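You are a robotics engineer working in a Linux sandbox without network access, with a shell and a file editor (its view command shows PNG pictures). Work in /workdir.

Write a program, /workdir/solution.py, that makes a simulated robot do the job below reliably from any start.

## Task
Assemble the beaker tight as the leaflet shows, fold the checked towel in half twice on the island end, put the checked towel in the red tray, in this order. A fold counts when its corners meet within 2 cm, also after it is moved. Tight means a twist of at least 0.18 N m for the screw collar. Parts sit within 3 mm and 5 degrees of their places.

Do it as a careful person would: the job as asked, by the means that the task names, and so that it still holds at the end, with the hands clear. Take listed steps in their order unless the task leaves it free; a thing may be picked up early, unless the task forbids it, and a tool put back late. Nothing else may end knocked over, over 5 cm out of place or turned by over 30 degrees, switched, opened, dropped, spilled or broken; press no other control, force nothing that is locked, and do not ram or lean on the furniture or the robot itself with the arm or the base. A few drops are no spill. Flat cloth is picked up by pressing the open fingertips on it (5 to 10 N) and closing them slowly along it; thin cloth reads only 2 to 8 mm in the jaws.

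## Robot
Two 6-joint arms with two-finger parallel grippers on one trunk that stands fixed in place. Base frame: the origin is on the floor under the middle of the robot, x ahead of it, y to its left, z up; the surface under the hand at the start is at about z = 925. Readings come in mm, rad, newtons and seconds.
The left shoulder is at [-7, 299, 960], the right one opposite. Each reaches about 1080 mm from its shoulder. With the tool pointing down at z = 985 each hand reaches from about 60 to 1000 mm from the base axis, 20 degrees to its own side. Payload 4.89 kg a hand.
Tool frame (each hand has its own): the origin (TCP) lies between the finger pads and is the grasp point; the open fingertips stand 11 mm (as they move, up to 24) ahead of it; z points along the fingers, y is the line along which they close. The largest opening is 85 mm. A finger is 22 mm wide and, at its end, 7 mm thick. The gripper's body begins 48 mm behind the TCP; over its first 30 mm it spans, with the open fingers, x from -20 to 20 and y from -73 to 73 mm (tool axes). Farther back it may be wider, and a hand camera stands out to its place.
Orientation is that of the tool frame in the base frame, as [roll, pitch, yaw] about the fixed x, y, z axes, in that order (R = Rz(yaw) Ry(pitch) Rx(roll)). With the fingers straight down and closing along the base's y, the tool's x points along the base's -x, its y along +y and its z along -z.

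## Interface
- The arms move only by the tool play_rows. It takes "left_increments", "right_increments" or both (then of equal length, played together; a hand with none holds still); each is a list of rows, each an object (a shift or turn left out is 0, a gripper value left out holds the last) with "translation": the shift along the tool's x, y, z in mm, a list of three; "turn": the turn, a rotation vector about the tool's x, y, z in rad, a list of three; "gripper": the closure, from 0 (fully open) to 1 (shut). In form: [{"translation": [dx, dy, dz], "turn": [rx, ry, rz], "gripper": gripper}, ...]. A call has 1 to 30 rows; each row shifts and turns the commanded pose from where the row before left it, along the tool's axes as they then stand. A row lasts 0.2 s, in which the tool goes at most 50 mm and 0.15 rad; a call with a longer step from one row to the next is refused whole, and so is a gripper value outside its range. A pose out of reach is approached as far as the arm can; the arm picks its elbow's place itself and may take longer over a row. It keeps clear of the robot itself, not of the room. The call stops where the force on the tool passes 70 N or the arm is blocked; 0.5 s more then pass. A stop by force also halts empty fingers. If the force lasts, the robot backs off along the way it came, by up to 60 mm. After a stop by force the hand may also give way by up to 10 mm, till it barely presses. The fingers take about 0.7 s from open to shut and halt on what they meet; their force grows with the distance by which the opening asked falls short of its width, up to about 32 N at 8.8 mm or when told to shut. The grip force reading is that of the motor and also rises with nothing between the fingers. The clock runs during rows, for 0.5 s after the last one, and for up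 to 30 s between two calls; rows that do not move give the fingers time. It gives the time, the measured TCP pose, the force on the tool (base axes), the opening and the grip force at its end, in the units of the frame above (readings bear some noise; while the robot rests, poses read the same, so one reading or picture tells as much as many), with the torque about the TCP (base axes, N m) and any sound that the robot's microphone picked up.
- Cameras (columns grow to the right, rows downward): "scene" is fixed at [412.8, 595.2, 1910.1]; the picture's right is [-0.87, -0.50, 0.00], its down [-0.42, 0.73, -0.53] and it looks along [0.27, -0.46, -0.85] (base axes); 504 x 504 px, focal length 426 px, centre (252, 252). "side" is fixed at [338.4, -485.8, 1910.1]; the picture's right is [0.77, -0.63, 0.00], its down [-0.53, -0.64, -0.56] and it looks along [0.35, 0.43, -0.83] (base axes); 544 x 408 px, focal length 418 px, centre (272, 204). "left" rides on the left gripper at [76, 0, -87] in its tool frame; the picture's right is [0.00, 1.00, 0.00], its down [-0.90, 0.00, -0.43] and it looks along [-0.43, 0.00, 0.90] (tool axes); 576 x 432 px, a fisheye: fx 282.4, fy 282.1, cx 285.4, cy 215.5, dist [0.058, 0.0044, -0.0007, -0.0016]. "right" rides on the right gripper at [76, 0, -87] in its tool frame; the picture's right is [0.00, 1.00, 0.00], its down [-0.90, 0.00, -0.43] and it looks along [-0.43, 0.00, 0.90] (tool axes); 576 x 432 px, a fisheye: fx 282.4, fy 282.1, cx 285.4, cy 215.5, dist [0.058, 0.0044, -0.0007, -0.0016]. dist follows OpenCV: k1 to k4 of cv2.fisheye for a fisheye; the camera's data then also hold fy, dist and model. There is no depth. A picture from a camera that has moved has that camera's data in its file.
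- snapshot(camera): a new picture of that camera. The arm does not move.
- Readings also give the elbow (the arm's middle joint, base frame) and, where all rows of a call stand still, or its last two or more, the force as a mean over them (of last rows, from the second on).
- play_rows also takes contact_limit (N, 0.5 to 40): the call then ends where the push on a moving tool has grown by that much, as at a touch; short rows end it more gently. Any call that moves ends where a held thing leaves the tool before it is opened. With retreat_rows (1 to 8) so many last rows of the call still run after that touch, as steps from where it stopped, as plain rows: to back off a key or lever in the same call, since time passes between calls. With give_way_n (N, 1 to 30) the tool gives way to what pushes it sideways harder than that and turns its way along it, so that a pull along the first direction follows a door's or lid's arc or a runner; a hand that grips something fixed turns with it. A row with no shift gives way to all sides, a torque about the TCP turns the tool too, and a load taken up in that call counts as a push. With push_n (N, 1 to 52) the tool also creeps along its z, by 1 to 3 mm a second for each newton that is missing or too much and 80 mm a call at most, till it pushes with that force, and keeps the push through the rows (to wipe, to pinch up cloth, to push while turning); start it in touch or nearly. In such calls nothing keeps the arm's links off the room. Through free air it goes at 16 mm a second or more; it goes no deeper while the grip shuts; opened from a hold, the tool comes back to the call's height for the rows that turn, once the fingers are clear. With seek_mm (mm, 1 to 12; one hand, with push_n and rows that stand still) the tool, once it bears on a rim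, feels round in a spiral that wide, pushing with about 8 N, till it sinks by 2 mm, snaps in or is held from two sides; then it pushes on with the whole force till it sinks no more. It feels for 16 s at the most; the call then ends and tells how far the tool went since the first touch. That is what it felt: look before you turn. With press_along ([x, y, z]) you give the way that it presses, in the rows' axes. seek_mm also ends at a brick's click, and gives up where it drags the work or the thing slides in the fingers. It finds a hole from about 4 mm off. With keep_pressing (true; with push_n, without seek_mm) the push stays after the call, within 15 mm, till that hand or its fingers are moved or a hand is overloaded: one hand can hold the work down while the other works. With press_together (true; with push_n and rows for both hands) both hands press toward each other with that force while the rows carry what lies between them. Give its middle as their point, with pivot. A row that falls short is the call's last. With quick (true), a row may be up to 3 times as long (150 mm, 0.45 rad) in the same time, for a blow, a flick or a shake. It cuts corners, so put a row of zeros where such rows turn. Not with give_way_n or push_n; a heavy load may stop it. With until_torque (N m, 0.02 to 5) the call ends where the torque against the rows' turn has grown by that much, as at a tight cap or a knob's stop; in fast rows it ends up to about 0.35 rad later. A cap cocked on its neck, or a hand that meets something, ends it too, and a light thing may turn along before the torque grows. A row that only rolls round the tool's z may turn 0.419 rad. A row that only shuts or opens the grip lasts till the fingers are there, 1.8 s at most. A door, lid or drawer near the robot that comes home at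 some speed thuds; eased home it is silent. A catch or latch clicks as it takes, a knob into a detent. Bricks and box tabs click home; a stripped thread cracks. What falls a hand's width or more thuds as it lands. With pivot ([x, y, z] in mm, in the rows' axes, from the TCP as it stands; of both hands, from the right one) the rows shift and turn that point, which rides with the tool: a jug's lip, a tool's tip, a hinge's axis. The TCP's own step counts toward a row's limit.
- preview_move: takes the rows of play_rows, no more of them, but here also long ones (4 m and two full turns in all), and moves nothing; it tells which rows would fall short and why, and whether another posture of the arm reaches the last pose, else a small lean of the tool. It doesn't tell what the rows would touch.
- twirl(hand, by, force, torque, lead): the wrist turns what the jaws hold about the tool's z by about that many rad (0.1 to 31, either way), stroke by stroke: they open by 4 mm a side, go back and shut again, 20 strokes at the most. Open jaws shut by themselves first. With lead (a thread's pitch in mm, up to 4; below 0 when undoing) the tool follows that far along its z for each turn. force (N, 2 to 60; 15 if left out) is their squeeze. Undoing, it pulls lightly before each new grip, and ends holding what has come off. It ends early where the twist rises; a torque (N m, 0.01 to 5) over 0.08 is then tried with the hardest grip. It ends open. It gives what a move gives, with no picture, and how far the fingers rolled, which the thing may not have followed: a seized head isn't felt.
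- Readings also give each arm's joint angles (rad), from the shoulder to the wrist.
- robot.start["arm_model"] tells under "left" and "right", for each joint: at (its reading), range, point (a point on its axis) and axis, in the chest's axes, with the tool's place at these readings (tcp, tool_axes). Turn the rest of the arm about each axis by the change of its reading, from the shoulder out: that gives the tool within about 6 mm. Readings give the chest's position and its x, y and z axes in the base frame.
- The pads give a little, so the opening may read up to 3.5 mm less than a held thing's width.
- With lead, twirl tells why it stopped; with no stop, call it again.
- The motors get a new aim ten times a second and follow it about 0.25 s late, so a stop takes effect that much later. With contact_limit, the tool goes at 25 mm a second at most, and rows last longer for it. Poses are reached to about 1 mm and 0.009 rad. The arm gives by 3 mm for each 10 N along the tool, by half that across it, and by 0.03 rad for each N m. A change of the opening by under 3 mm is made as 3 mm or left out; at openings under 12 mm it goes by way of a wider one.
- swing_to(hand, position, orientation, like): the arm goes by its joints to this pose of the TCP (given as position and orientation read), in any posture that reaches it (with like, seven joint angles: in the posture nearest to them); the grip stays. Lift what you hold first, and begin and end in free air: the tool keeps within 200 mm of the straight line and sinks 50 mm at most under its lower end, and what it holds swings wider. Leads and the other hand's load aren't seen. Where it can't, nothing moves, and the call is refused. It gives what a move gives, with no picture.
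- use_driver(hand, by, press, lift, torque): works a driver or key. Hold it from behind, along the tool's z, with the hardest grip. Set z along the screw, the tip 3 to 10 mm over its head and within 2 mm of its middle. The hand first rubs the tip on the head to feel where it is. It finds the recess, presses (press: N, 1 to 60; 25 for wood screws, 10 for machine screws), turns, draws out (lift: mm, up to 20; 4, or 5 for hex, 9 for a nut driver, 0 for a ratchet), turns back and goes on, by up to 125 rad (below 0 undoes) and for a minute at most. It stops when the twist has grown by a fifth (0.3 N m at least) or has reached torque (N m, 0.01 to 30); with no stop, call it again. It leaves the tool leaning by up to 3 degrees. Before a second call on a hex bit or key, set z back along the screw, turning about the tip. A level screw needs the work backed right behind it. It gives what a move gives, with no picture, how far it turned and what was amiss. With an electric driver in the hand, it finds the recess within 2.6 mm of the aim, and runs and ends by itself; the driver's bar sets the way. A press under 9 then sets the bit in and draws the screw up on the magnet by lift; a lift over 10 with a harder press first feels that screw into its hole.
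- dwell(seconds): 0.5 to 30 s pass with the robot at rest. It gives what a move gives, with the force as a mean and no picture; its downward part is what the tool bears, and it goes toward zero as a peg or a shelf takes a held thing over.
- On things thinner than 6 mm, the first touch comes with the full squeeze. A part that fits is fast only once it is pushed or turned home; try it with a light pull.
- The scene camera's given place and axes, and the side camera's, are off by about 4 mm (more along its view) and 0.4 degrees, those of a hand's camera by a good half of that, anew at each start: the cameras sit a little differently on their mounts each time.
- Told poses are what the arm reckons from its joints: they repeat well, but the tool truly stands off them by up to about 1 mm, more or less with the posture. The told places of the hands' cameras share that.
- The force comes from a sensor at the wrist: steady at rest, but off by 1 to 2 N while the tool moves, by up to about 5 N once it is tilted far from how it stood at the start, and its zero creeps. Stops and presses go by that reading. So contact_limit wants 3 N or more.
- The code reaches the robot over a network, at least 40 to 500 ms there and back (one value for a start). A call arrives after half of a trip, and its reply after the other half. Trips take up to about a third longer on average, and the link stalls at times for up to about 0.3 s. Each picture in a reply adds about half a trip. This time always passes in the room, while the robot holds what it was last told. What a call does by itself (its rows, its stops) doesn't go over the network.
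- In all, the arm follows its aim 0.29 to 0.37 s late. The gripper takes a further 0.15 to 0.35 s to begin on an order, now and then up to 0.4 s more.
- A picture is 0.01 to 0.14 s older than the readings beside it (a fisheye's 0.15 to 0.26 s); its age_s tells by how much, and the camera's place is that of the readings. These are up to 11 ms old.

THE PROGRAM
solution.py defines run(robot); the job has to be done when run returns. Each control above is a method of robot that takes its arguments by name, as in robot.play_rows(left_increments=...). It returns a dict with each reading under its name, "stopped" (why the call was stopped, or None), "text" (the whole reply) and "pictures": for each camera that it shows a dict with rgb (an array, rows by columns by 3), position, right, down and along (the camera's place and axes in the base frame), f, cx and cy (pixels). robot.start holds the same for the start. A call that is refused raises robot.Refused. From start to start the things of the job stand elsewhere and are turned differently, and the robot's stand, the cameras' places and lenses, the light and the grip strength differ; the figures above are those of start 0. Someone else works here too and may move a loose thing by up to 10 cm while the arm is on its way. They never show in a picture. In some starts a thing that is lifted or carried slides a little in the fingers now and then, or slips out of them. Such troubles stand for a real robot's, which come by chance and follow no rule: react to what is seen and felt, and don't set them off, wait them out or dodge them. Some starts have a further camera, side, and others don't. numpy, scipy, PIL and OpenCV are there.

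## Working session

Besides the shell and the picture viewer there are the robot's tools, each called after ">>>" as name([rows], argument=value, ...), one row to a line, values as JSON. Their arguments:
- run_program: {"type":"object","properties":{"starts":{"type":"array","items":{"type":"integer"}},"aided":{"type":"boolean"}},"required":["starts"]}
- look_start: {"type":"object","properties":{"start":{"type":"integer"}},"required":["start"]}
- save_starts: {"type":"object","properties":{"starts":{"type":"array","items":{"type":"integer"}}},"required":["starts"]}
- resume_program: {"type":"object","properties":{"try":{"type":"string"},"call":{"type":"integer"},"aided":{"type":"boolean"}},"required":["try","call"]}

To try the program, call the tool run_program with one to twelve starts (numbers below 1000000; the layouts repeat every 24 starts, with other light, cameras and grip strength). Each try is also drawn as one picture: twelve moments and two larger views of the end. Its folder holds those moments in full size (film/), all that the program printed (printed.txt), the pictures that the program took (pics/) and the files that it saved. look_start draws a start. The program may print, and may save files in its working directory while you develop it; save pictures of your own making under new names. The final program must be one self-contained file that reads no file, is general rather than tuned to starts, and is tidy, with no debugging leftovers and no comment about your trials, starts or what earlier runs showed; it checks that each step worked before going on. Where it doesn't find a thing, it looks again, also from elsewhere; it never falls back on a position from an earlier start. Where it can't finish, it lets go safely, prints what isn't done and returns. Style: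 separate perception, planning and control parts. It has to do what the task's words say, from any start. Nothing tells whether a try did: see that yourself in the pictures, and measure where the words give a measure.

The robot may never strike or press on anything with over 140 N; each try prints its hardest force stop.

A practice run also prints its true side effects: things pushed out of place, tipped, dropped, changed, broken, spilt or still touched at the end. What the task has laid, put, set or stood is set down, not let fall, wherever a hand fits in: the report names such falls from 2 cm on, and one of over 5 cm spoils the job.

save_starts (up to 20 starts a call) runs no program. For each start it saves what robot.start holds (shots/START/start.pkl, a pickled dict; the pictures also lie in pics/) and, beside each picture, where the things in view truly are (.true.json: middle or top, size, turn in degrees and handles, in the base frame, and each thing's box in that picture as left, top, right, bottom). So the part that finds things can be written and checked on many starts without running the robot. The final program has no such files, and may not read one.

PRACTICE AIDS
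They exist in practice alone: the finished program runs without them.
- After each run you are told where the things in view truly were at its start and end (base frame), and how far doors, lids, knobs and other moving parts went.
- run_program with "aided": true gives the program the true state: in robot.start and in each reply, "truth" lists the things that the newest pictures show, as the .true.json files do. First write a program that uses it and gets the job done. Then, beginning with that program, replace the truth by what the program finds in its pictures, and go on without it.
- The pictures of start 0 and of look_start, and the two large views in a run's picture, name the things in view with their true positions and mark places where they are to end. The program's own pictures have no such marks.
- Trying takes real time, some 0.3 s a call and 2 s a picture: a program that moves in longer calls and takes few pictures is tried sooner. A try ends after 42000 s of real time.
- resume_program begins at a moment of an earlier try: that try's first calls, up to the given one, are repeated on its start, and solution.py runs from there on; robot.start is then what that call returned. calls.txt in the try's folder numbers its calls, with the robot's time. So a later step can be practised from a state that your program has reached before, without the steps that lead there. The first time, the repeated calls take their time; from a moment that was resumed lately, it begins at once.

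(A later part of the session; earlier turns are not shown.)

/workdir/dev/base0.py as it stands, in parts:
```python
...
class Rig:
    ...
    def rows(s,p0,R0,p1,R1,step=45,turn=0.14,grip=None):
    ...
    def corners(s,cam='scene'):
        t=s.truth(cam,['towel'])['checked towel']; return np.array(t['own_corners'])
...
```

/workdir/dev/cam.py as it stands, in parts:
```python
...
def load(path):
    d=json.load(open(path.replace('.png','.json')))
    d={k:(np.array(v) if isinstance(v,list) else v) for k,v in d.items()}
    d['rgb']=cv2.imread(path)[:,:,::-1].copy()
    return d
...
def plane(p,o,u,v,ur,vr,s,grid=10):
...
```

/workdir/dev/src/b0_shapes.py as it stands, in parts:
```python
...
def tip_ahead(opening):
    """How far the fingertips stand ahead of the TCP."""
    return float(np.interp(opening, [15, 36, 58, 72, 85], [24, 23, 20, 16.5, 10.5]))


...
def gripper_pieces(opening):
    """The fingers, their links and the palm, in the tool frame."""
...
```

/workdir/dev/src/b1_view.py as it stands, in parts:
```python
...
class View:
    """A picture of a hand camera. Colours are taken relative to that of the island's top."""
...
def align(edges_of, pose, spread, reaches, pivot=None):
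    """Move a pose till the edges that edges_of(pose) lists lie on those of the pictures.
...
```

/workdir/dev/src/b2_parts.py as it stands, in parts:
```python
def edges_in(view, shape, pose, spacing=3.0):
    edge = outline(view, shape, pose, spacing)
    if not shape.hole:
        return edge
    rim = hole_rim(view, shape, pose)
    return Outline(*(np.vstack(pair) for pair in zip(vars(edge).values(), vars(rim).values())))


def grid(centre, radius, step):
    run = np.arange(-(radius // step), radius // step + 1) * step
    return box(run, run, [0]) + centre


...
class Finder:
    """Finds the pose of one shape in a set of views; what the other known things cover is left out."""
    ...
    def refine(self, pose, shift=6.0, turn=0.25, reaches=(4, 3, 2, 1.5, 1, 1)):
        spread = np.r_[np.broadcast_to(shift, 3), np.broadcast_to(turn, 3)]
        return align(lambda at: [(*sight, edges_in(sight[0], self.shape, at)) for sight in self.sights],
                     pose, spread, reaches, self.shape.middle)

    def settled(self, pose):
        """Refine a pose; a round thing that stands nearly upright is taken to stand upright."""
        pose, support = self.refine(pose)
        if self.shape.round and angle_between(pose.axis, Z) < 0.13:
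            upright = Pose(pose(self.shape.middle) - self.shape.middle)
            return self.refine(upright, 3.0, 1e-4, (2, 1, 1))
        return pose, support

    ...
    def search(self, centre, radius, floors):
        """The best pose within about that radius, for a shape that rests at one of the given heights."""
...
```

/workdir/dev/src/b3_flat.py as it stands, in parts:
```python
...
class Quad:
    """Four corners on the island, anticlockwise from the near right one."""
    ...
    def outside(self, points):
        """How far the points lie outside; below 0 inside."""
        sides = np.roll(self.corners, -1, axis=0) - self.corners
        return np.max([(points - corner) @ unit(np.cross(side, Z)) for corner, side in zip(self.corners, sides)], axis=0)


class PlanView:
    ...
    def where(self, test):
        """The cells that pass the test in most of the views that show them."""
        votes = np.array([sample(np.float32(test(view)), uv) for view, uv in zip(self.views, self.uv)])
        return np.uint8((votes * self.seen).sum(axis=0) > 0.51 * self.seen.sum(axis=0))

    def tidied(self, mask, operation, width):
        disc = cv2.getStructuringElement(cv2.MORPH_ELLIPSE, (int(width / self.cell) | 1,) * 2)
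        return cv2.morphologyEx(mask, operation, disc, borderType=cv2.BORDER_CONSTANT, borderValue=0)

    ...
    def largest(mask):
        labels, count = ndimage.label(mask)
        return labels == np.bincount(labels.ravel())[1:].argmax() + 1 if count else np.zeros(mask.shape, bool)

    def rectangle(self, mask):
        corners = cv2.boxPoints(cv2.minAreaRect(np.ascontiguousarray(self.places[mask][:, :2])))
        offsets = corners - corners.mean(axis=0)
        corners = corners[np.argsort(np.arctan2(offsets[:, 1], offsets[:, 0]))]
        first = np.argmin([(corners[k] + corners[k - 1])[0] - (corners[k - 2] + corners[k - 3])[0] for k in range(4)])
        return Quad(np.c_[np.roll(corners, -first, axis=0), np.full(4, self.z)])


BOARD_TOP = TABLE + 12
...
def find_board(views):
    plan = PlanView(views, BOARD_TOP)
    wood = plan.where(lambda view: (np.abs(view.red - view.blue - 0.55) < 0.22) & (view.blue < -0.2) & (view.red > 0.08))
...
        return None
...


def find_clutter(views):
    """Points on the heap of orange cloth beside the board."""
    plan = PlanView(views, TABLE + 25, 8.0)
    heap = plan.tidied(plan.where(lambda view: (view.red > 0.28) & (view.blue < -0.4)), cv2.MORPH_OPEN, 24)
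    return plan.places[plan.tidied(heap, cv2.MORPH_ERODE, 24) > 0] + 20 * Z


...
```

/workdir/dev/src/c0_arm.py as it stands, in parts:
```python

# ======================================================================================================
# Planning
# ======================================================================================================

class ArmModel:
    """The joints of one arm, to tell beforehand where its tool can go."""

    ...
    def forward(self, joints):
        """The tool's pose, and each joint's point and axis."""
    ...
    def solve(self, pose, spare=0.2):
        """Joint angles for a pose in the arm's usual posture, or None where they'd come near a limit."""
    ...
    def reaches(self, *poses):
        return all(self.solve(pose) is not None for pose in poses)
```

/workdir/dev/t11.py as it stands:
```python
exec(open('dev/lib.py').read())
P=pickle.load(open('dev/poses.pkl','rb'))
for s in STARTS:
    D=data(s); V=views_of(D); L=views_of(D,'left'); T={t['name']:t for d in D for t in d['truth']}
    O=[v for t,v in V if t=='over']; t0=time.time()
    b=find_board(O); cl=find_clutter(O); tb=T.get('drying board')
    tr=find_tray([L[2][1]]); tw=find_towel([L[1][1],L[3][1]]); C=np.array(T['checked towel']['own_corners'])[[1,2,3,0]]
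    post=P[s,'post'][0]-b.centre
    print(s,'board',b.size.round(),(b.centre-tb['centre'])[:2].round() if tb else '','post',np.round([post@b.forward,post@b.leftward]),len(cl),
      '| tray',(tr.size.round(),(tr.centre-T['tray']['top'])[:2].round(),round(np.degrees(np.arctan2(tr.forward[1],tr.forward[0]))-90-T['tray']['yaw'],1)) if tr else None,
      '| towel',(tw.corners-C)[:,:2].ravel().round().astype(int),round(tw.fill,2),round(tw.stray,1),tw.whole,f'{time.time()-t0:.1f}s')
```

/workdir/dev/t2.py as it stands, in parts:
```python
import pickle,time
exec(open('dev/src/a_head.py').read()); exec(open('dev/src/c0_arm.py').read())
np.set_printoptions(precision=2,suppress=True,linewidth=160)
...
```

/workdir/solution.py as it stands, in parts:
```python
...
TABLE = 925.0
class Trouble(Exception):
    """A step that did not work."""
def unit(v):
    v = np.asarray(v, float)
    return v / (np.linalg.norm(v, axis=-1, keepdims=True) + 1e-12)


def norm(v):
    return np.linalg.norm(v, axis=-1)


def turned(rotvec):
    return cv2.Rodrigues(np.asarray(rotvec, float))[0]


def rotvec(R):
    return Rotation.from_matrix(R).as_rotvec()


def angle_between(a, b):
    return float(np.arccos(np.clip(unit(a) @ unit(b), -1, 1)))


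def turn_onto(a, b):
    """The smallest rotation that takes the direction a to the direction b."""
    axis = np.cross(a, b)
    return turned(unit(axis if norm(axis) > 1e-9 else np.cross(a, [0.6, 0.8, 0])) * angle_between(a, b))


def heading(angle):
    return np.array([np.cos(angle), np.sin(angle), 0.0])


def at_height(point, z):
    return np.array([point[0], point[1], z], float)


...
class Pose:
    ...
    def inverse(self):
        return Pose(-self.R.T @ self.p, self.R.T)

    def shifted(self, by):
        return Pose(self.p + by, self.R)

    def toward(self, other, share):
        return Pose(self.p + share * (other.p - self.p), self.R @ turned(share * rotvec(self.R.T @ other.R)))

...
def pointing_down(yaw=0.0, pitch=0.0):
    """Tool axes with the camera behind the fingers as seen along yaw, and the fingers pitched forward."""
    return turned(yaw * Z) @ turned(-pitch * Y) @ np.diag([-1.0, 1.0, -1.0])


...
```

```bash
cd /workdir
python - <<'E'
s=open('dev/src/b3_flat.py').read()
s=s.replace('''    wood = plan.largest(plan.tidied(wood, cv2.MORPH_OPEN, 14))
    return plan.rectangle(wood) if wood.sum() * plan.cell ** 2 > 25000 else None
''','''    wood = plan.tidied(wood, cv2.MORPH_OPEN, 10) > 0
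    if plan.largest(wood).sum() * plan.cell ** 2 < 20000:
        return None
    core = plan.rectangle(plan.largest(wood))
    longer = Quad(core.corners + np.outer([-70, 70, 70, -70], core.forward))
    return plan.rectangle(wood & (longer.outside(plan.places) < 0))
''')
open('dev/src/b3_flat.py','w').write(s)
s=open('dev/src/c0_arm.py').read()
s='''

# ======================================================================================================
# Planning
# ======================================================================================================
'''+s
open('dev/src/c0_arm.py','w').write(s)
E
python dev/t11.py | cut -c1-62
cat > dev/src/c1_grips.py <<'E'

class Scene:
    """What is known of the things on the island."""

    def __init__(self):
        self.poses = {}
        self.board = None
        self.clutter = np.zeros((0, 3))

    def others(self, *shapes):
        return [(shape, pose) for shape, pose in self.poses.items() if shape not in shapes]

    def obstacles(self, *ignored):
        points = [pose(shape.points * [share, share, 1]) for shape, pose in self.others(*ignored)
                  for share in ((1, 0.5) if shape.round else (1,))]
        return np.vstack([self.clutter, *points])

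    def floor(self, points):
        return np.where(self.board.outside(points) < 5, BOARD_TOP, TABLE + 1)

    def free_spot(self, wish, room, *ignored):
        """The place on the bare island nearest to the wished one that has so much room around it."""
        spots, obstacles = grid(at_height(wish, TABLE), 120, 15), self.obstacles(*ignored)[:, :2]
        spots = spots[spots[:, 0] > wish[0] - 20]
        gaps = np.minimum(norm(spots[:, None, :2] - obstacles).min(axis=1), self.board.outside(spots) + 30)
        return spots[np.argmin(norm(spots - wish) + 10 * np.maximum(room - gaps, 0))]


@dataclass
class Grip:
    """A way to hold a shape: the tool's pose in the shape's frame as it closes, and once the pads have righted it."""
    tool: Pose
    held: Pose
    width: float
    opening: float
    cost: float


def pads_at(point, approach, closing, width):
    """The tool pose that has the point between the pads, 8 mm behind their tips."""
    return Pose(point + (8 - tip_ahead(width)) * approach, np.c_[np.cross(closing, approach), closing, approach])


ROUND_GRIPS = {CUP: (55.8, 48), SPOUT: (14.5, 16), COLLAR: (58, 17.5), COVER: (56, 30)}


def round_grips(shape):
    width, deepest = ROUND_GRIPS[shape]
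    for turn in np.linspace(-np.pi, np.pi, 24, endpoint=False):
        for pitch in (0, -0.22, 0.22, -0.45, 0.45):
            for less in (0, 3):
                depth = deepest - less - 8 * np.cos(pitch) - 9 * abs(np.sin(pitch))
                tool = pads_at(-depth * Z, turned(pitch * heading(turn)) @ -Z, heading(turn), width)
                for spare in (22, 12):
                    yield Grip(tool, tool, width, width + spare, 3 * abs(pitch) + 0.2 * less + 0.4 * (spare < 20))


def handle_grips():
    """The ring by the bend of a handle; the pads turn the handle into their own plane."""
    for side in (-1, 1):
        bend = Pose(np.array([side * 50, 0, -4.5]))
        for closing in (Y, -Y):
            for pitch in (0, 0.25, 0.5):
                for depth in (17, 12, 7):
                    approach = turned(side * pitch * Y) @ -Z
                    held = pads_at(bend.p - depth * Z, approach, closing, 9)
                    camera_outside = held.R[0, 0] * side > 0
                    for skew in (0, -0.2, 0.2, -0.4, 0.4):
                        tool = bend @ Pose(np.zeros(3), turned(skew * X)) @ bend.inverse() @ held
                        yield Grip(tool, held, 9, 24 + 30 * abs(skew),
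                                   1.5 * pitch + 0.08 * (17 - depth) + 2 * abs(skew) + 0.5 * camera_outside)


def band_grips():
    """The ring by the flat faces of its band: good enough to move it, though not to fit it."""
    for turn in np.radians([50, 70, 90, 110, 130, -50, -70, -90, -110, -130]):
        point = 27 * heading(turn) - 4.25 * Z
        for closing in (Z, -Z):
            for pitch in (0, -0.35, 0.35):
                held = pads_at(point, -heading(turn + pitch), closing, 8.5)
                yield Grip(held, held, 8.5, 28, abs(pitch) + abs(np.cos(turn)))


def grips_for(shape):
    return list(handle_grips() if shape is RING else round_grips(shape))


def backed_off(tool, distance):
    return tool.shifted(-distance * tool.axis)


def clearance(tool, opening, obstacles):
    """The gap between the gripper, with its camera, and the nearest of the points."""
    local = tool.inverse()(obstacles[norm(obstacles - tool.p) < 170])
    gap, tip = opening / 2, tip_ahead(opening)
    local[:, 1] = np.abs(local[:, 1])
    blocks = [([-11, gap, -30], [11, gap + 7, tip + 2]), ([-8, gap, -30], [8, gap + 13, tip - 7]),
              ([-16, gap - 1, -40], [16, gap + 18, tip - 39]), ([-20, 0, -160], [20, 0.4 * gap + 52, -44]),
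              ([-42, 0, -160], [100, 42, -62])]
    return min(norm(np.maximum(np.maximum(low - local, local - high), 0)).min(initial=99)
               for low, high in np.array(blocks))


def height_over_floor(tool, grip, scene):
    points = tool(np.vstack(gripper_pieces(grip.opening) + gripper_pieces(grip.width)))
    return (points[:, 2] - scene.floor(points)).min()


def rated_grips(shape, pose, grips, scene):
    """The grips that touch nothing else, best first, each with its tool pose."""
    obstacles, rated = scene.obstacles(shape), []
    for grip in grips:
        tool = pose @ grip.tool
        lean = angle_between(tool.axis, -Z)
        if lean < 1.1 and height_over_floor(tool, grip, scene) > 0.8:
            gap = min(clearance(backed_off(tool, back), grip.opening, obstacles) for back in (0, 25))
            if gap > 1.5:
                crowded = (max(0, 14 - gap) / 7) ** 2
                rated.append((grip.cost + 0.7 * lean + crowded + 0.15 * (1 + tool.R[0, 0]), grip, tool))
    return [(grip, tool) for _, grip, tool in sorted(rated, key=lambda entry: entry[0])]


def choose_grip(shape, pose, grips, scene, arm):
    for grip, tool in rated_grips(shape, pose, grips, scene):
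        if arm.reaches(tool, backed_off(tool, 70), tool.shifted(70 * Z)):
            return grip
    return None


def resting(shape, R, spot):
    """The pose in which a shape so turned rests with its middle over a spot."""
    return Pose(spot - at_height(R @ shape.middle, (shape.points @ R[2]).min()), R)


def handier_pose(pose, held, spot, scene, arm):
    """Where to lay the ring, as it lies now but turned, so that it can then be taken by a handle."""
    for turn in sorted(np.linspace(-np.pi, np.pi, 16, endpoint=False), key=abs):
        new = resting(RING, turned(turn * Z) @ pose.R, spot)
        tool = new @ held.inverse()
        if arm.reaches(tool, tool.shifted(90 * Z)) and choose_grip(RING, new, grips_for(RING), scene, arm):
            return new
    return None


def upright_turns(shape, held, tool):
    """Upright orientations for a held shape, those first that need the least turning of the tool."""
    if shape is RING:
        options = [turned(turn * Z) for turn in (0, np.pi, 0.5, -0.5, np.pi - 0.5, np.pi + 0.5)]
        return sorted(options, key=lambda R: (abs(R[0, 1]) > 0.1, (R @ held.R.T)[0, 0]))
    upright = turn_onto((tool @ held).axis, Z) @ tool.R @ held.R
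    options = [turned(turn * Z) @ upright for turn in np.linspace(-np.pi, np.pi, 16, endpoint=False)]
    return sorted(options, key=lambda R: (R @ held.R.T)[0, 0])


def cruising_height(start, goal, hang, obstacles):
    """The TCP's height that takes what hangs so far below it over everything between two places."""
    way = (goal - start)[:2]
    offsets = obstacles[:, :2] - start[:2]
    aside = norm(offsets - np.outer(np.clip(offsets @ way / (way @ way + 1e-9), 0, 1), way))
    return obstacles[aside < 105, 2].max(initial=BOARD_TOP) + 18 + hang


def looking_at(target, yaw, distance, mount, arm, pitch=0.0):
    """A tool pose within reach from which the camera has the target a little above the picture's middle."""
    sight = mount.R @ unit([0, -0.07, 1])
    for share, more in [(1, 0), (1, 0.15), (0.7, 0.3), (0.4, 0.45), (0, 0.6)]:
        R = pointing_down(share * yaw, pitch + more)
        tool = Pose(target - R @ (distance * sight + mount.p), R)
        if arm.reaches(tool, tool.shifted(20 * Z)):
            return tool
    raise Trouble('a place that has to be looked at is out of reach')

E
cat > dev/src/d0_hand.py <<'E'

# ======================================================================================================
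# Control
# ======================================================================================================

STILL = {}


def closure(opening):
    return float(np.clip(1 - opening / WIDEST, 0, 1))


def rows_along(poses):
    return [{'translation': (a.R.T @ (b.p - a.p)).tolist(), 'turn': rotvec(a.R.T @ b.R).tolist()}
            for a, b in zip(poses, poses[1:])]


class Rig:
    """The robot: both hands, and its latest readings."""

    def __init__(self, robot):
        self.robot, self.reading, self.sounds = robot, robot.start, ''
        self.left, self.right = Hand(self, 'left'), Hand(self, 'right')

    def play(self, rows, **options):
        """Play rows, given by hand. Tells whether they ran to their end."""
        self.sounds = ''
        for first in range(0, max(map(len, rows.values())), 30):
            chunks = {hand.side + '_increments': some[first:first + 30] for hand, some in rows.items()}
            self.reading = self.robot.play_rows(**chunks, **options)
            self.sounds += ' '.join(line for line in self.reading['text'].splitlines() if line.startswith('heard'))
            if self.reading['stopped']:
                return False
        return True

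    def follow(self, ways, step=45.0, **options):
        """Take hands through equally long lists of poses, in straight lines and in time with each other."""
        paths = {hand: [hand.pose] for hand in ways}
        for goals in zip(*ways.values()):
            legs = [(path[-1], goal) for path, goal in zip(paths.values(), goals)]
            count = max(max(norm(b.p - a.p) / step, norm(rotvec(a.R.T @ b.R)) / 0.12) for a, b in legs) // 1 + 1
            for path, (a, b) in zip(paths.values(), legs):
                path += [a.toward(b, share) for share in np.arange(1, count + 1) / count]
        return self.play({hand: rows_along(path) + [STILL] for hand, path in paths.items()}, **options)

    def set_openings(self, hands, opening):
        self.play({hand: [{'gripper': closure(opening)}] for hand in hands})


class Hand:
    """One arm with its gripper and its camera."""

    def __init__(self, rig, side):
        self.rig, self.side, self.arm = rig, side, ArmModel(rig.reading, side)
        self.mount = self.cast = None

    def read(self, name):
        return np.array(self.rig.reading[f'{self.side}_{name}'], float)

    @property
    def pose(self):
        return Pose(self.read('position'), Rotation.from_euler('xyz', self.read('orientation')).as_matrix())

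    @property
    def opening(self):
        return float(self.read('grip_width'))

    @property
    def joints(self):
        return self.read('joint angles')[self.arm.used]

    def play(self, rows, **options):
        return self.rig.play({self: rows}, **options)

    def move(self, *poses, step=45.0, **options):
        return self.rig.follow({self: poses}, step, **options)

    def rise(self, distance):
        return self.move(self.pose.shifted(distance * Z), step=20)

    def trim(self, goal):
        """Take up what a move has left over."""
        for _ in range(3):
            if norm(goal.p - self.pose.p) > 0.3 or norm(rotvec(goal.R.T @ self.pose.R)) > 0.004:
                self.move(goal)

    def travel(self, goal, height=0.0, step=45.0):
        """Go to a pose by way of a height, turning the way that the joints allow."""
        start, ends = self.pose, (self.joints, self.arm.solve(goal, 0.05))
        if ends[1] is None:
            raise Trouble('a pose is out of reach')
        first, last = (at_height(pose.p, max(pose.p[2], height)) for pose in (start, goal))
        while last[2] > goal.p[2] and self.arm.solve(Pose(last, goal.R), 0.05) is None:
            last = last + 15 * unit(at_height(self.arm.points[0] - last, 0))
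        turning = np.abs(ends[1] - ends[0])[[0, -1]].sum() + angle_between(start.axis, goal.axis)
        shares = np.linspace(0, 1, int(max(norm(last - first) / step, turning / 0.13)) + 2)
        turns = [Rotation.from_matrix(self.arm.forward(ends[0] + s * (ends[1] - ends[0]))[0].R) for s in shares]
        across = [Pose(first + s * (last - first), R.as_matrix()) for s, R in zip(shares[1:-1], turns[1:-1])]
        if not self.move(Pose(first, start.R), *across, Pose(last, goal.R), goal, step=step):
            raise Trouble('a move was stopped: ' + self.rig.reading['stopped'])

    def set_opening(self, opening):
        self.rig.set_openings([self], opening)

    def look(self):
        self.play([STILL])
        picture = self.rig.robot.snapshot(camera=self.side)['pictures'][self.side]
        return View(picture, self.pose, self.opening, self.mount, self.cast)

    def calibrate(self, goal):
        """Learn the camera's mounting and colours, over the bare island."""
        self.set_opening(WIDEST)
        for back in (0, 40, 80):
            self.travel(goal.shifted(-back * X), self.pose.p[2])
            view = self.look()
            mount, support = calibrate(view)
            if support > 0.6:
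                self.mount, self.cast = mount, view.cast
                return
        raise Trouble(f'the {self.side} camera does not show its fingers')

E
cat > dev/src/d1_beaker.py <<'E'

SEATS = {RING: -12.0, SPOUT: 32.0, COLLAR: 9.0, COVER: 46.0}
THREAD_RISE = 4.5
SURE = 0.42


class Assembler:
    """Puts the beaker together with one hand."""

    def __init__(self, hand, scene):
        self.hand, self.scene = hand, scene
        self.fitted = []
        self.load = None

    # ---------------------------------------------------------------- looking

    def go(self, goal, step=45.0):
        start = self.hand.pose
        body = np.vstack(gripper_pieces(self.hand.opening) + ([self.load[1](self.load[0].points)] if self.load else []))
        hang = max(-(body @ pose.R[2]).min() for pose in (start, start.toward(goal, 0.5), goal))
        self.hand.travel(goal, cruising_height(start.p, goal.p, hang, self.scene.obstacles()), step)

    def views_of(self, target, distance, yaws):
        views = []
        for yaw in yaws:
            self.go(looking_at(target, yaw, distance, self.hand.mount, self.hand.arm))
            views.append(self.hand.look())
        return views

    def floors(self, shape):
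        return [TABLE, BOARD_TOP] + [BOARD_TOP + 13] * (shape is RING)

    def survey(self):
        """Find the board, what stands around it and, as far as they show, the parts."""
        for middle in ([760, -330], [700, -450], [700, -150]):
            views = self.views_of(at_height(middle, TABLE), 400, (0.9, -0.9, 0))
            self.scene.board = find_board(views)
            if self.scene.board:
                break
        else:
            raise Trouble('the board with the parts is not to be seen')
        self.scene.clutter = find_clutter(views)
        for shape in (RING, CUP, COLLAR, POST, SPOUT, COVER):
            finder = Finder(shape, views, self.scene.others(shape))
            pose, support = finder.search(self.scene.board.centre, 200, self.floors(shape))
            if support > SURE:
                self.scene.poses[shape] = pose

    def close_views(self, shape, pose):
        """Two near views of a shape, from the side on which less stands in the way."""
        middle = pose(shape.middle)
        offsets = self.scene.obstacles(shape) - middle
        in_way = lambda yaw: np.sum(norm(offsets - np.outer(offsets[:, 2], Z - 0.5 * heading(yaw))) < 45)
        yaws = min([(0.9, -0.9), (1.7, 0), (0, -1.7)], key=lambda pair: sum(map(in_way, pair)))
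        return self.views_of(middle, 230 + 0.4 * shape.height, yaws)

    def locate(self, shape):
        """A loose shape's pose from near by. Where it isn't any more, look round for it."""
        scene, hint = self.scene, self.scene.poses.pop(shape, None)
        last = scene.board.centre if hint is None else hint.p
        around = [last, scene.board.centre] + [last + 220 * heading(a) for a in np.radians([180, 120, 240, 60, 300])]
        for place in around:
            for _ in range(2 * (hint is not None)):
                views = self.close_views(shape, hint)
                finder = Finder(shape, views, scene.others())
                pose, support = finder.follow(hint)
                if support < SURE + 0.15:
                    pose, support = max((pose, support), finder.search(hint.p, 110, self.floors(shape)),
                                        key=lambda fit: fit[1])
                if support < SURE:
                    break
                if norm(pose.p - hint.p) < 40:
                    scene.poses[shape] = pose
                    return views
                hint = pose
            place = np.array([np.clip(place[0], 430, 850), np.clip(place[1], -650, 100), TABLE])
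            finder = Finder(shape, self.views_of(place, 380, (0.9, 0, -0.9)), scene.others())
            pose, support = finder.search(place, 230, self.floors(shape))
            hint = pose if support > SURE - 0.1 else None
        raise Trouble(f'the {shape.name} is not to be found')

    def check_load(self):
        """Measure how the held part sits in the fingers."""
        shape, held, width = self.load
        if abs(self.hand.opening - width) > 4:
            raise Trouble(f'the {shape.name} has left the fingers')
        view = self.hand.look()
        finder = Finder(shape, [view])
        flat = held.R.T @ Y
        guess = view.tool @ held
        pose, support = finder.refine_held(guess, view.tool)
        if support > SURE:
            self.load = shape, view.tool.inverse() @ pose, width
        return view, support

    # ---------------------------------------------------------------- taking and putting down

    def take(self, shape, grips):
        """Close the fingers on a located shape. Tells whether it is held."""
        hand, scene = self.hand, self.scene
        views, pose = self.sighting, scene.poses[shape]
        grip = choose_grip(shape, pose, grips, scene, hand.arm)
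        hand.set_opening(grip.opening)
        tool = pose @ grip.tool
        brink = (tool.inverse()(pose(shape.points))[:, 2].min() if shape.round else 0) - tip_ahead(grip.opening)
        self.go(backed_off(tool, 60))
        hand.move(backed_off(tool, 8 - brink), step=20)
        last = hand.look()
        pose, _ = Finder(shape, views + [last], scene.others(shape)).settled(pose)
        if Finder(shape, [last], scene.others(shape)).support(pose) < 0.2:
            hand.move(backed_off(tool, 70), step=20)
            return False
        if shape.round:
            pose = Pose(pose.p, turn_onto(scene.poses[shape].axis, pose.axis) @ scene.poses[shape].R)
        tool = pose @ grip.tool
        hand.trim(backed_off(tool, 8 - brink))
        if hand.move(tool, step=5, contact_limit=6) or norm(hand.pose.p - tool.p) < 2.5:
            hand.set_opening(grip.width - 3 if shape is COVER else 0)
            if abs(hand.opening - grip.width) < 3.5:
                slack = pose.inverse() @ hand.pose if shape.round else grip.held
                self.load = shape, slack.inverse(), hand.opening
                del scene.poses[shape]
                return True
            hand.set_opening(grip.opening)
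        hand.move(backed_off(tool, 70), step=20)
        return False

    def lower_onto(self, target, beyond):
        """Lower the held part from just above to a pose, and on till it touches. Gives how far above it stops."""
        goal = target @ self.load[1].inverse()
        self.hand.move(goal.shifted(-beyond * Z), step=2.5, contact_limit=4)
        return (self.hand.pose.p - goal.p)[2]

    def release(self):
        shape, held, width = self.load
        self.scene.poses[shape] = self.hand.pose @ held
        self.hand.set_opening(width + 16)
        self.load = None
        self.hand.move(backed_off(self.hand.pose, 55), step=15)

    def put_down(self, target):
        self.go((target @ self.load[1].inverse()).shifted(20 * Z), 25)
        self.check_load()
        self.hand.trim((target @ self.load[1].inverse()).shifted(10 * Z))
        self.lower_onto(target, 15)
        self.release()

    def fetch(self, shape):
        """Find a part and lift it, held so that it can be fitted."""
        hand, scene = self.hand, self.scene
        for _ in range(6):
            self.sighting = self.locate(shape)
            pose = scene.poses[shape]
            if choose_grip(shape, pose, grips_for(shape), scene, hand.arm):
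                if self.take(shape, grips_for(shape)):
                    hand.rise(18)
                    self.check_load()
                    return
            elif shape is RING and choose_grip(shape, pose, list(band_grips()), scene, hand.arm):
                if self.take(shape, list(band_grips())):
                    spot = scene.free_spot(scene.board.corners[3] - 100 * X, 110)
                    self.put_down(handier_pose(pose, self.load[1], spot, scene, hand.arm))
        raise Trouble(f'the {shape.name} cannot be taken')

    # ---------------------------------------------------------------- the steps

    def stand_cup_aside(self):
        """Stand the cup on the bare island, where the hand has room and the towel will pass it by."""
        spot = self.scene.free_spot(self.scene.board.corners[0] - 110 * X - 10 * Y, 110, CUP)
        self.fetch(CUP)
        self.put_down(self.reachable(CUP, spot + CUP.height * Z))

    def reachable(self, shape, place):
        held = self.load[1]
        for R in upright_turns(shape, held, self.hand.pose):
            tool = Pose(place, R) @ held.inverse()
            if self.hand.arm.reaches(tool, tool.shifted(90 * Z)):
                return Pose(place, R)
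        raise Trouble(f'the place of the {shape.name} is out of reach')

    def fit(self, shape):
        hand, scene = self.hand, self.scene
        self.fetch(shape)
        rest = SEATS[shape] + THREAD_RISE * (shape is COLLAR) + 1.0 * (shape is COVER)
        entry = {RING: 22, SPOUT: 9, COLLAR: 10, COVER: 8}[shape]
        seat = self.reachable(shape, scene.poses[CUP].p + rest * Z)
        tool = seat @ self.load[1].inverse()
        self.go(tool.shifted((entry + 55) * Z + 90 * tool.R[:, 1]), 25)
        aside, _ = self.check_load()
        hidden = lambda view: scene.others(CUP) + [(shape, view.tool @ self.load[1])]
        scene.poses[CUP], support = Finder(CUP, [aside], hidden(aside)).refine(scene.poses[CUP], [3, 3, 0.2], 1e-4)
        seat = Pose(scene.poses[CUP].p + rest * Z, seat.R)
        self.go((seat @ self.load[1].inverse()).shifted((entry + 8) * Z), 25)
        above, _ = self.check_load()
        cup2 = Finder(CUP, [above], hidden(above)).refine(scene.poses[CUP], [3, 3, 0.2], 1e-4)
        DEBUG('cup', support, cup2[1], cup2[0].p - scene.poses[CUP].p)
        hand.trim((seat @ self.load[1].inverse()).shifted((entry + 3) * Z))
        DEBUG('hover', self)
        high = self.lower_onto(seat, 3)
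        DEBUG('seated', shape.name, high)
        if high > 2.5:
            hand.play([STILL] * 6, push_n=10, press_along=list(hand.pose.R.T @ -Z))
            DEBUG('pushed', (hand.pose @ self.load[1]).p - seat.p)
        self.release()
        self.fitted.append(shape)

    def tighten(self):
        hand = self.hand
        cup = self.scene.poses[CUP]
        top = cup.p + (SEATS[COLLAR] + THREAD_RISE) * Z
        for stroke in range(4):
            bearing = np.arctan2(*(top - hand.arm.points[0])[1::-1])
            tool = Pose(top + (tip_ahead(58) - 16.5) * Z, pointing_down(bearing + 2.2))
            hand.set_opening(76)
            hand.travel(tool.shifted(25 * Z), hand.pose.p[2])
            hand.trim(tool)
            hand.set_opening(0)
            free = hand.read('moment')[2]
            hand.play([STILL] * 4, push_n=22)
            start = hand.pose.p[2]
            done = not hand.play([{'turn': [0, 0, 0.16]}] * 30, push_n=22, until_torque=0.13)
            DEBUG('stroke', start, hand.pose.p, hand.joints[-1], hand.read('moment'), self.hand.rig.reading['stopped'])
            if done:
                hand.play([STILL] * 5, push_n=36)
                for _ in range(6):
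                    hand.play([{'turn': [0, 0, 0.025]}] * 3, push_n=36)
                    DEBUG('twist', hand.read('moment')[2] - free, hand.pose.p)
                    if hand.read('moment')[2] - free > 0.27:
                        break
            top = at_height(hand.pose.p, top[2] - (start - hand.pose.p[2]))
            hand.set_opening(76)
            hand.rise(35)
            if done:
                return

    def press_cover(self):
        hand = self.hand
        top = self.scene.poses[CUP].p + SEATS[COVER] * Z
        hand.set_opening(10)
        tool = Pose(top + tip_ahead(10) * Z, pointing_down())
        self.go(tool.shifted(15 * Z))
        hand.trim(tool.shifted(10 * Z))
        hand.move(tool.shifted(-3 * Z), step=2.5, contact_limit=4)
        DEBUG('cover touch', hand.pose.p - tool.p)
        for force in (15, 30, 42, 52):
            hand.play([STILL] * 8, push_n=force)
            DEBUG('press', force, hand.pose.p - tool.p, hand.rig.sounds)
            if 'snap' in hand.rig.sounds:
                break
        hand.rise(60)

E
cat >> dev/src/b2_parts.py <<'E'
    def support(self, pose):
        return self.refine(pose, 1e-3, 1e-5, (1.5,))[1]

    def refine_held(self, pose, tool):
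        """Refine the pose of a thing between the pads: it can only slide and turn in their plane."""
        centre = Pose(pose(self.shape.middle), tool.R)
        offset = centre.inverse() @ pose
        turn = 0.02 if self.shape.round else 0.05
        centre, support = align(lambda at: [(*sight, edges_in(sight[0], self.shape, at @ offset)) for sight in self.sights],
                                centre, [2, 1, 2, turn, 0.06, turn], (5, 3, 2, 1.5, 1, 1))
        return centre @ offset, support

E
cat > dev/src/e_job.py <<'E'

# ======================================================================================================
# The job
# ======================================================================================================

def run(robot):
    rig, scene = Rig(robot), Scene()
    rig.left.calibrate(Pose(np.array([430.0, 330, 1230]), pointing_down(0, 0.15)))
    rig.right.calibrate(Pose(np.array([470.0, -330, 1230]), pointing_down(0, 0.15)))
    beaker = Assembler(rig.right, scene)
    beaker.survey()
    beaker.stand_cup_aside()
    for shape in (RING, SPOUT, COLLAR):
        beaker.fit(shape)
    beaker.tighten()
    beaker.fit(COVER)
    beaker.press_cover()
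E
cat > dev/debug.py <<'E'


# ---- development hooks (not part of the final program)
import pickle, time, traceback, functools
np.set_printoptions(precision=1, suppress=True, linewidth=200)
_LOG = open('log.txt', 'w'); _T = {}; _STATE = {'n': 0, 'rig': None}
_NAMES = {'cup': 'beaker cup', 'handle ring': 'handle ring', 'spout': 'spout', 'screw collar': 'screw collar', 'cover': 'spout cover'}
def _fmt(a):
    if isinstance(a, (float, np.floating)): return f'{a:.2f}'
    if isinstance(a, Pose): return f'{a.p} tilt {np.degrees(angle_between(a.axis, Z)):.0f}'
    if isinstance(a, Shape): return a.name
    if isinstance(a, Cloth): return f'{a.corners[:, :2].round().astype(int).tolist()} size {a.size} fill {a.fill:.2f} stray {a.stray:.0f} whole {a.whole}'
    if isinstance(a, (tuple, list)): return '(' + ', '.join(_fmt(x) for x in a[:6]) + ')'
    if isinstance(a, (View, Grip, Hand)): return type(a).__name__
    return str(a)[:160]
def DEBUG(*a):
    rig = _STATE['rig']
    print(f"{_STATE['n']:4} {rig.reading['time'] if rig else 0:6.1f}", *[_fmt(x) for x in a if not isinstance(x, Assembler)], file=_LOG, flush=True)
def _err(shape, pose):
    t = _T.get(_NAMES.get(shape.name))
    if not t or pose is None: return ''
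    return f"err {pose([0, 0, -27 if shape is RING else -shape.height / 2]) - t['centre']} truetilt {t['tilt']}"
class _Spy:
    def __init__(s, robot): s.robot, s.start, s.Refused = robot, robot.start, robot.Refused
    def __getattr__(s, name):
        def call(**k):
            r = getattr(s.robot, name)(**k); _STATE['n'] += 1
            if name == 'snapshot':
                for t in r.get('truth') or []: _T[t['name']] = t
            else:
                heard = [l for l in r['text'].splitlines() if l.startswith('heard')]
                stop = r['stopped'] if r['stopped'] and 'as much as was asked' not in r['stopped'] else ''
                if heard or stop: DEBUG('  !!', stop[:110], *heard)
            return r
        return call
def _wrap(cls, name, after=None):
    f = getattr(cls, name, None)
    if f is None: return
    @functools.wraps(f)
    def g(s, *a, **k):
        try: r = f(s, *a, **k)
        except Trouble as e: DEBUG('TROUBLE in', name, e); raise
        if after: after(s, r, *a, **k)
        else: DEBUG(name, *a, '->', r)
        return r
    setattr(cls, name, g)
_init = Rig.__init__
def _rig_init(s, robot): _init(s, robot); _STATE['rig'] = s
Rig.__init__ = _rig_init
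_VIEWS = []
def _looked(s, v):
    v.n = _STATE['n']
    _VIEWS.append(dict(n=v.n, side=s.side, tool=(v.tool.p, v.tool.R), opening=s.opening, mount=None if s.mount is None else (s.mount.p, s.mount.R), cast=s.cast, truth=dict(_T)))
_wrap(Hand, 'look', _looked)
_wrap(Finder, 'search', lambda s, r, *a, **k: DEBUG('  search', s.shape, *r, _err(s.shape, r[0])))
_wrap(Finder, 'follow', lambda s, r, *a, **k: DEBUG('  follow', s.shape, *r, _err(s.shape, r[0])))
_wrap(Finder, 'support', lambda s, r, p: DEBUG('  support', s.shape, r, _err(s.shape, p)))
_wrap(Finder, 'refine_held', lambda s, r, p, tool, *a, **k: DEBUG('  held', s.shape, r[1], 'moved', tool.R.T @ (r[0](s.shape.middle) - p(s.shape.middle)), np.degrees(tool.R.T @ rotvec(r[0].R @ p.R.T)), _err(s.shape, r[0])))
_wrap(Assembler, 'take', lambda s, r, shape, *a, **k: DEBUG('take', shape, r, 'opening', s.hand.opening, 'lean', np.degrees(angle_between(s.hand.pose.axis, -Z))))
_wrap(Assembler, 'lower_onto', lambda s, r, *a, **k: DEBUG('  lowered', r, 'F', s.hand.read('ft_force')))
exec(_EXTRA) if '_EXTRA' in globals() else None
_run = run
def run(robot):
    t0 = time.time()
    try: _run(_Spy(robot))
    except Exception: DEBUG('CRASH'); traceback.print_exc(file=_LOG); print(traceback.format_exc().splitlines()[-1])
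    DEBUG('end; real s', time.time() - t0)
    pickle.dump(_VIEWS, open('views.pkl', 'wb'))
E
cat > build.sh <<'E'
#!/bin/sh
# build.sh [final|extra.py]
cd /workdir
if [ "$1" = final ]; then cat dev/src/[a-e]*.py > solution.py; else cat dev/src/[a-e]*.py $1 dev/debug.py > solution.py; fi
python -m py_compile solution.py && rm -rf __pycache__
E
chmod +x build.sh && ./build.sh && wc -l solution.py
```

```text
0 board [306. 214.] [-1. -2.] post [105.   2.] 221 | tray (arr
1 board [307. 217.] [-1.  1.] post [112.  -0.] 206 | tray (arr
2 board [307. 217.] [ 1. -1.] post [104.   1.] 201 | tray (arr
3 board [306. 216.] [-1. -0.] post [106.   2.] 166 | tray (arr
4 board [304. 216.] [-2. -1.] post [107.   1.] 196 | tray (arr
5 board [306. 212.] [1. 1.] post [103.  -1.] 239 | tray (array
6 board [306. 212.] [-3.  0.] post [106.  -1.] 215 | tray (arr
7 board [310. 217.] [ 1. -0.] post [103.  -0.] 221 | tray (arr
8 board [308. 217.] [-2. -2.] post [105.   0.] 223 | tray (arr
9 board [307. 216.] [-0. -0.] post [105.   1.] 210 | tray (arr
10 board [310. 212.] [-1.  1.] post [105.  -1.] 245 | tray (ar
12 board [308. 218.] [ 1. -2.] post [104.   1.] 238 | tray (ar
1296 solution.py
```

>>> run_program(starts=[0], aided=true)

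```text
start 0: the program ran to its end; ended at 374 s after 221 calls; force stops 0; side effects: none; picture: runs/018_start0/film.png
truly, at the start (base frame, mm): beaker cup middle [552.0, -256.0, 990.0], turned 13.0 degrees; handle ring middle [827.0, -219.0, 958.0], turned -179.0 degrees; spout middle [670.0, -317.0, 957.0], turned 119.0 degrees; screw collar middle [589.0, -374.0, 948.0], turned -77.0 degrees; spout cover middle [766.0, -387.0, 959.0], turned -73.0 degrees; checked towel middle [700.0, 63.0, 926.0], its own corners [[551.0, 267.0, 926.0], [550.0, -144.0, 926.0], [850.0, -144.0, 926.0], [848.0, 267.0, 926.0]], 100% lying open; island end top [640.0, -62.0, 925.0], turned -90.0 degrees; tray top [630.0, 393.0, 929.0], turned -87.0 degrees
truly, at the end (base frame, mm): beaker cup middle [443.0, -420.0, 978.0], turned 11.0 degrees; handle ring middle [443.0, -420.0, 993.0], turned 132.0 degrees; spout middle [443.0, -419.0, 1044.0], turned 95.0 degrees; screw collar middle [443.0, -420.0, 1032.0], turned 27.0 degrees; spout cover middle [442.0, -398.0, 1055.0], turned -65.0 degrees; checked towel middle [700.0, 63.0, 926.0], its own corners [[551.0, 267.0, 926.0], [550.0, -144.0, 926.0], [850.0, -144.0, 926.0], [848.0, 267.0, 926.0]], 100% lying open; island end top [640.0, -62.0, 925.0], turned -90.0 degrees; tray top [630.0, 393.0, 929.0], turned -87.0 degrees; orange t-shirt middle [661.0, -539.0, 955.0], its own corners (two of the hem, then the upper outer ends) [[629.0, -550.0, 934.0], [655.0, -557.0, 926.0], [719.0, -625.0, 926.0], [634.0, -439.0, 927.0]], the middle of its top edge [705.0, -522.0, 927.0], 21% lying open; red tray middle [630.0, 393.0, 942.0], turned -87.0 degrees; drying board middle [700.0, -283.0, 957.0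], turned -90.0 degrees
```

```bash
cd /workdir && cut -c1-200 $(ls -d runs/*_start0 | tail -1)/log.txt
```

```text
  17   25.2   search handle ring [ 831.1 -218.3  980.3] tilt 7 0.82 err [ 0.9  0.4 -4.5] truetilt 6
  17   25.2   search cup [ 550.6 -257.1 1042.1] tilt 0 0.70 err [-1.4 -1.1 -1.4] truetilt 0
  17   25.2   search screw collar [ 588.3 -376.1  955.5] tilt 0 0.77 err [-0.7 -2.1 -3.3] truetilt 0
  17   25.2   search post [ 805.2 -283.7  986.4] tilt 0 0.88 
  17   25.2   search spout [ 669.4 -318.6  973.7] tilt 0 0.88 err [-0.6 -1.6 -3.3] truetilt 0
  17   25.2   search cover [ 766.8 -388.8  977.8] tilt 0 0.71 err [ 0.8 -1.8 -3.2] truetilt 0
  23   43.9   follow cup [ 552.3 -256.7 1042.7] tilt 0 0.57 err [ 0.3 -0.7 -0.8] truetilt 0
  23   43.9   search cup [ 552.4 -256.8 1042.6] tilt 0 0.57 err [ 0.4 -0.8 -0.9] truetilt 0
  28   51.0   support cup 0.00 err [-88.7 -19.7  -0.8] truetilt 0
  29   52.6 take cup False opening 78.30 lean 0.12
  35   62.1   follow cup [ 544.4 -262.8 1042.6] tilt 0 0.00 err [-96.6 -25.8  -0.9] truetilt 0
  35   62.1   search cup [ 641.6 -237.4 1042.5] tilt 0 0.55 err [ 0.6 -0.4 -1. ] truetilt 0
  43   82.7   follow cup [ 641.5 -238.1 1043.7] tilt 0 0.49 err [ 0.5 -1.1  0.2] truetilt 0
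  43   82.7   search cup [ 641.5 -238.1 1043.8] tilt 0 0.48 err [ 0.5 -1.1  0.3] truetilt 0
  48   88.5   support cup 0.43 err [ 0.2 -0.7 -0.1] truetilt 0
  53   97.3 take cup True opening 56.10 lean 0.24
  56   99.3   held cup 0.30 moved [ 0.6  0.1 -0.1] [ 0.1  0.6 -0. ] err [-0.5 -0.5  0.1] truetilt 0
  59  104.4   held cup 0.58 moved [ 0.4  0.1 -0.3] [0.2 0.9 0.1] err [ 0.6 -0.3  0.3] truetilt 0
  61  107.8   lowered 0.26 F [-0.2  0.1  0.6]
  70  123.9   follow handle ring [ 830.5 -219.6  982.1] tilt 7 0.75 err [ 0.3 -0.6 -2.8] truetilt 6
  75  132.9   support handle ring 0.66 err [ 0.3 -0.4 -1.5] truetilt 6
  80  140.5 take handle ring True opening 8.70 lean 6.71
  83  142.7   held handle ring 0.33 moved [-1.1  0.1  0.1] [-0.4 -0.3 -0.3] err [-0.  -0.7 -0.5] truetilt 6
  86  149.4   held handle ring 0.33 moved [-1.2  0.   0.2] [ 0.1 -0.2 -0.2] err [ 1.  -0.1 -1.1] truetilt 0
  89  153.5   held handle ring 0.26 moved [-0.9 -0.  -0.2] [ 0.  -0.5 -0.1] err [-0.3 -0.7 -0.7] truetilt 1
  89  153.5 cup 0.75 0.52 [-1.3  0.   0. ]
  92  157.2 hover
  93  160.6   lowered -1.10 F [-0.3  0.2  0.9]
  93  160.6 seated handle ring -1.10
 101  174.4   follow spout [ 670.3 -317.9  974.9] tilt 0 0.89 err [ 0.3 -0.9 -2.1] truetilt 0
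 106  182.0   support spout 0.88 err [ 0.3 -0.7 -0.6] truetilt 0
 111  188.9 take spout True opening 14.70 lean 0.51
 114  190.9   held spout 0.70 moved [ 0.3 -0.4 -1.3] [ 0.  -0.5  0. ] err [-0.3 -0.   0.5] truetilt 0
 117  196.0   held spout 0.55 moved [ 0.3  0.  -0.2] [0.1 0.2 0. ] err [-0.7 -0.2  1.4] truetilt 1
 120  199.4   held spout 0.73 moved [ 0.  -0.1 -0. ] [-0.3 -0.1 -0.1] err [-0.3 -1.1  0.6] truetilt 1
 120  199.4 cup 0.63 0.43 [-1.1 -0.2 -0. ]
 122  201.8 hover
 123  203.8   lowered 0.82 F [-0.1  0.8  0.8]
 123  203.8 seated spout 0.82
 132  220.2   follow screw collar [ 589.4 -374.8  956.6] tilt 0 0.69 err [ 0.4 -0.8 -2.1] truetilt 0
 137  227.5   support screw collar 0.57 err [ 0.1 -0.4 -0.7] truetilt 0
 142  234.9 take screw collar True opening 56.40 lean 0.21
 145  237.0   held screw collar 0.64 moved [ 0.1  0.2 -0.4] [-0.1 -0.4  0. ] err [ 0.3 -0.1 -0. ] truetilt 0
 148  241.9   held screw collar 0.64 moved [-0.2  0.1  0.2] [-0.1 -0.2  0.1] err [ 0.3 -0.7 -0.4] truetilt 1
 151  245.4   held screw collar 0.52 moved [ 0.5 -0.  -0.5] [ 0.1  0.3 -0. ] err [ 0.2 -0.1 -0.2] truetilt 0
 151  245.4 cup 0.65 0.45 [-0.5 -0.1  0. ]
 154  249.0 hover
 155  250.4   lowered 9.30 F [-0.1  0.4 -0.5]
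 155  250.4 seated screw collar 9.30
 156  252.3 pushed [ 0.3  0.2 -0.4]
 167  274.1   !! stopped in row 29 (right hand): the torque grew by the amount asked; the commanded pose is now the measured on
 167  280.8 stroke 1047.40 [ 436.6 -404.1 1038.7] 1.85 [-0.1 -0.   0. ] stopped in row 29 (right hand): the torque grew by the amount asked; the commanded pose is now the measured one
 169  283.9 twist 0.23 [ 437.7 -403.9 1038.2]
 170  285.2 twist 0.21 [ 438.1 -404.3 1038.2]
 171  286.6 twist 0.19 [ 437.9 -404.2 1038.2]
 172  287.9 twist 0.21 [ 437.7 -404.6 1038.1]
 173  289.2 twist 0.19 [ 437.6 -404.3 1038.1]
 174  290.5 twist 0.22 [ 437.9 -404.3 1038.1]
 184  317.9   follow cover [ 766.9 -387.6  979.1] tilt 0 0.65 err [ 0.9 -0.6 -1.9] truetilt 0
 189  324.9   support cover 0.43 err [ 0.5 -1.3 -0.6] truetilt 0
 194  332.4 take cover True opening 55.20 lean 0.24
 197  334.5   held cover 0.57 moved [ 0.7  0.3 -0.9] [ 0.3  2.  -0.1] err [-0.3 -0.3  0. ] truetilt 1
 200  340.8   held cover 0.72 moved [ 1.2 -0.1 -1.3] [ 0.4 -3.2 -0.1] err [-1.1  0.   1.7] truetilt 2
 203  344.5   held cover 0.71 moved [ 0.1 -0.2 -0.1] [-0.9 -0.4 -0.1] err [-1.4 -0.5  2.1] truetilt 2
 203  344.5 cup 0.03 0.03 [-0.1 -0.4  0. ]
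 206  348.2 hover
 207  349.5   lowered 8.61 F [-0.3 -0.1  0.1]
 207  349.5 seated cover 8.61
 208  351.4 pushed [ 0.9 -0.6  3.4]
 216  363.2 cover touch [-0.8 -0.   6.6]
 217  365.5 press 15 [ 0.4 -0.7  5.2] 
 218  367.9 press 30 [ 0.7 -0.3  4.5] 
 219  370.2 press 42 [0.4 0.1 3.9] 
 220  372.5 press 52 [0.9 0.2 3.6] 
 221  372.5   !! stopped in row 4 (right hand): the held thing left the tool; the commanded pose is now the measured one
 221  373.9 end; real s 369.41
```

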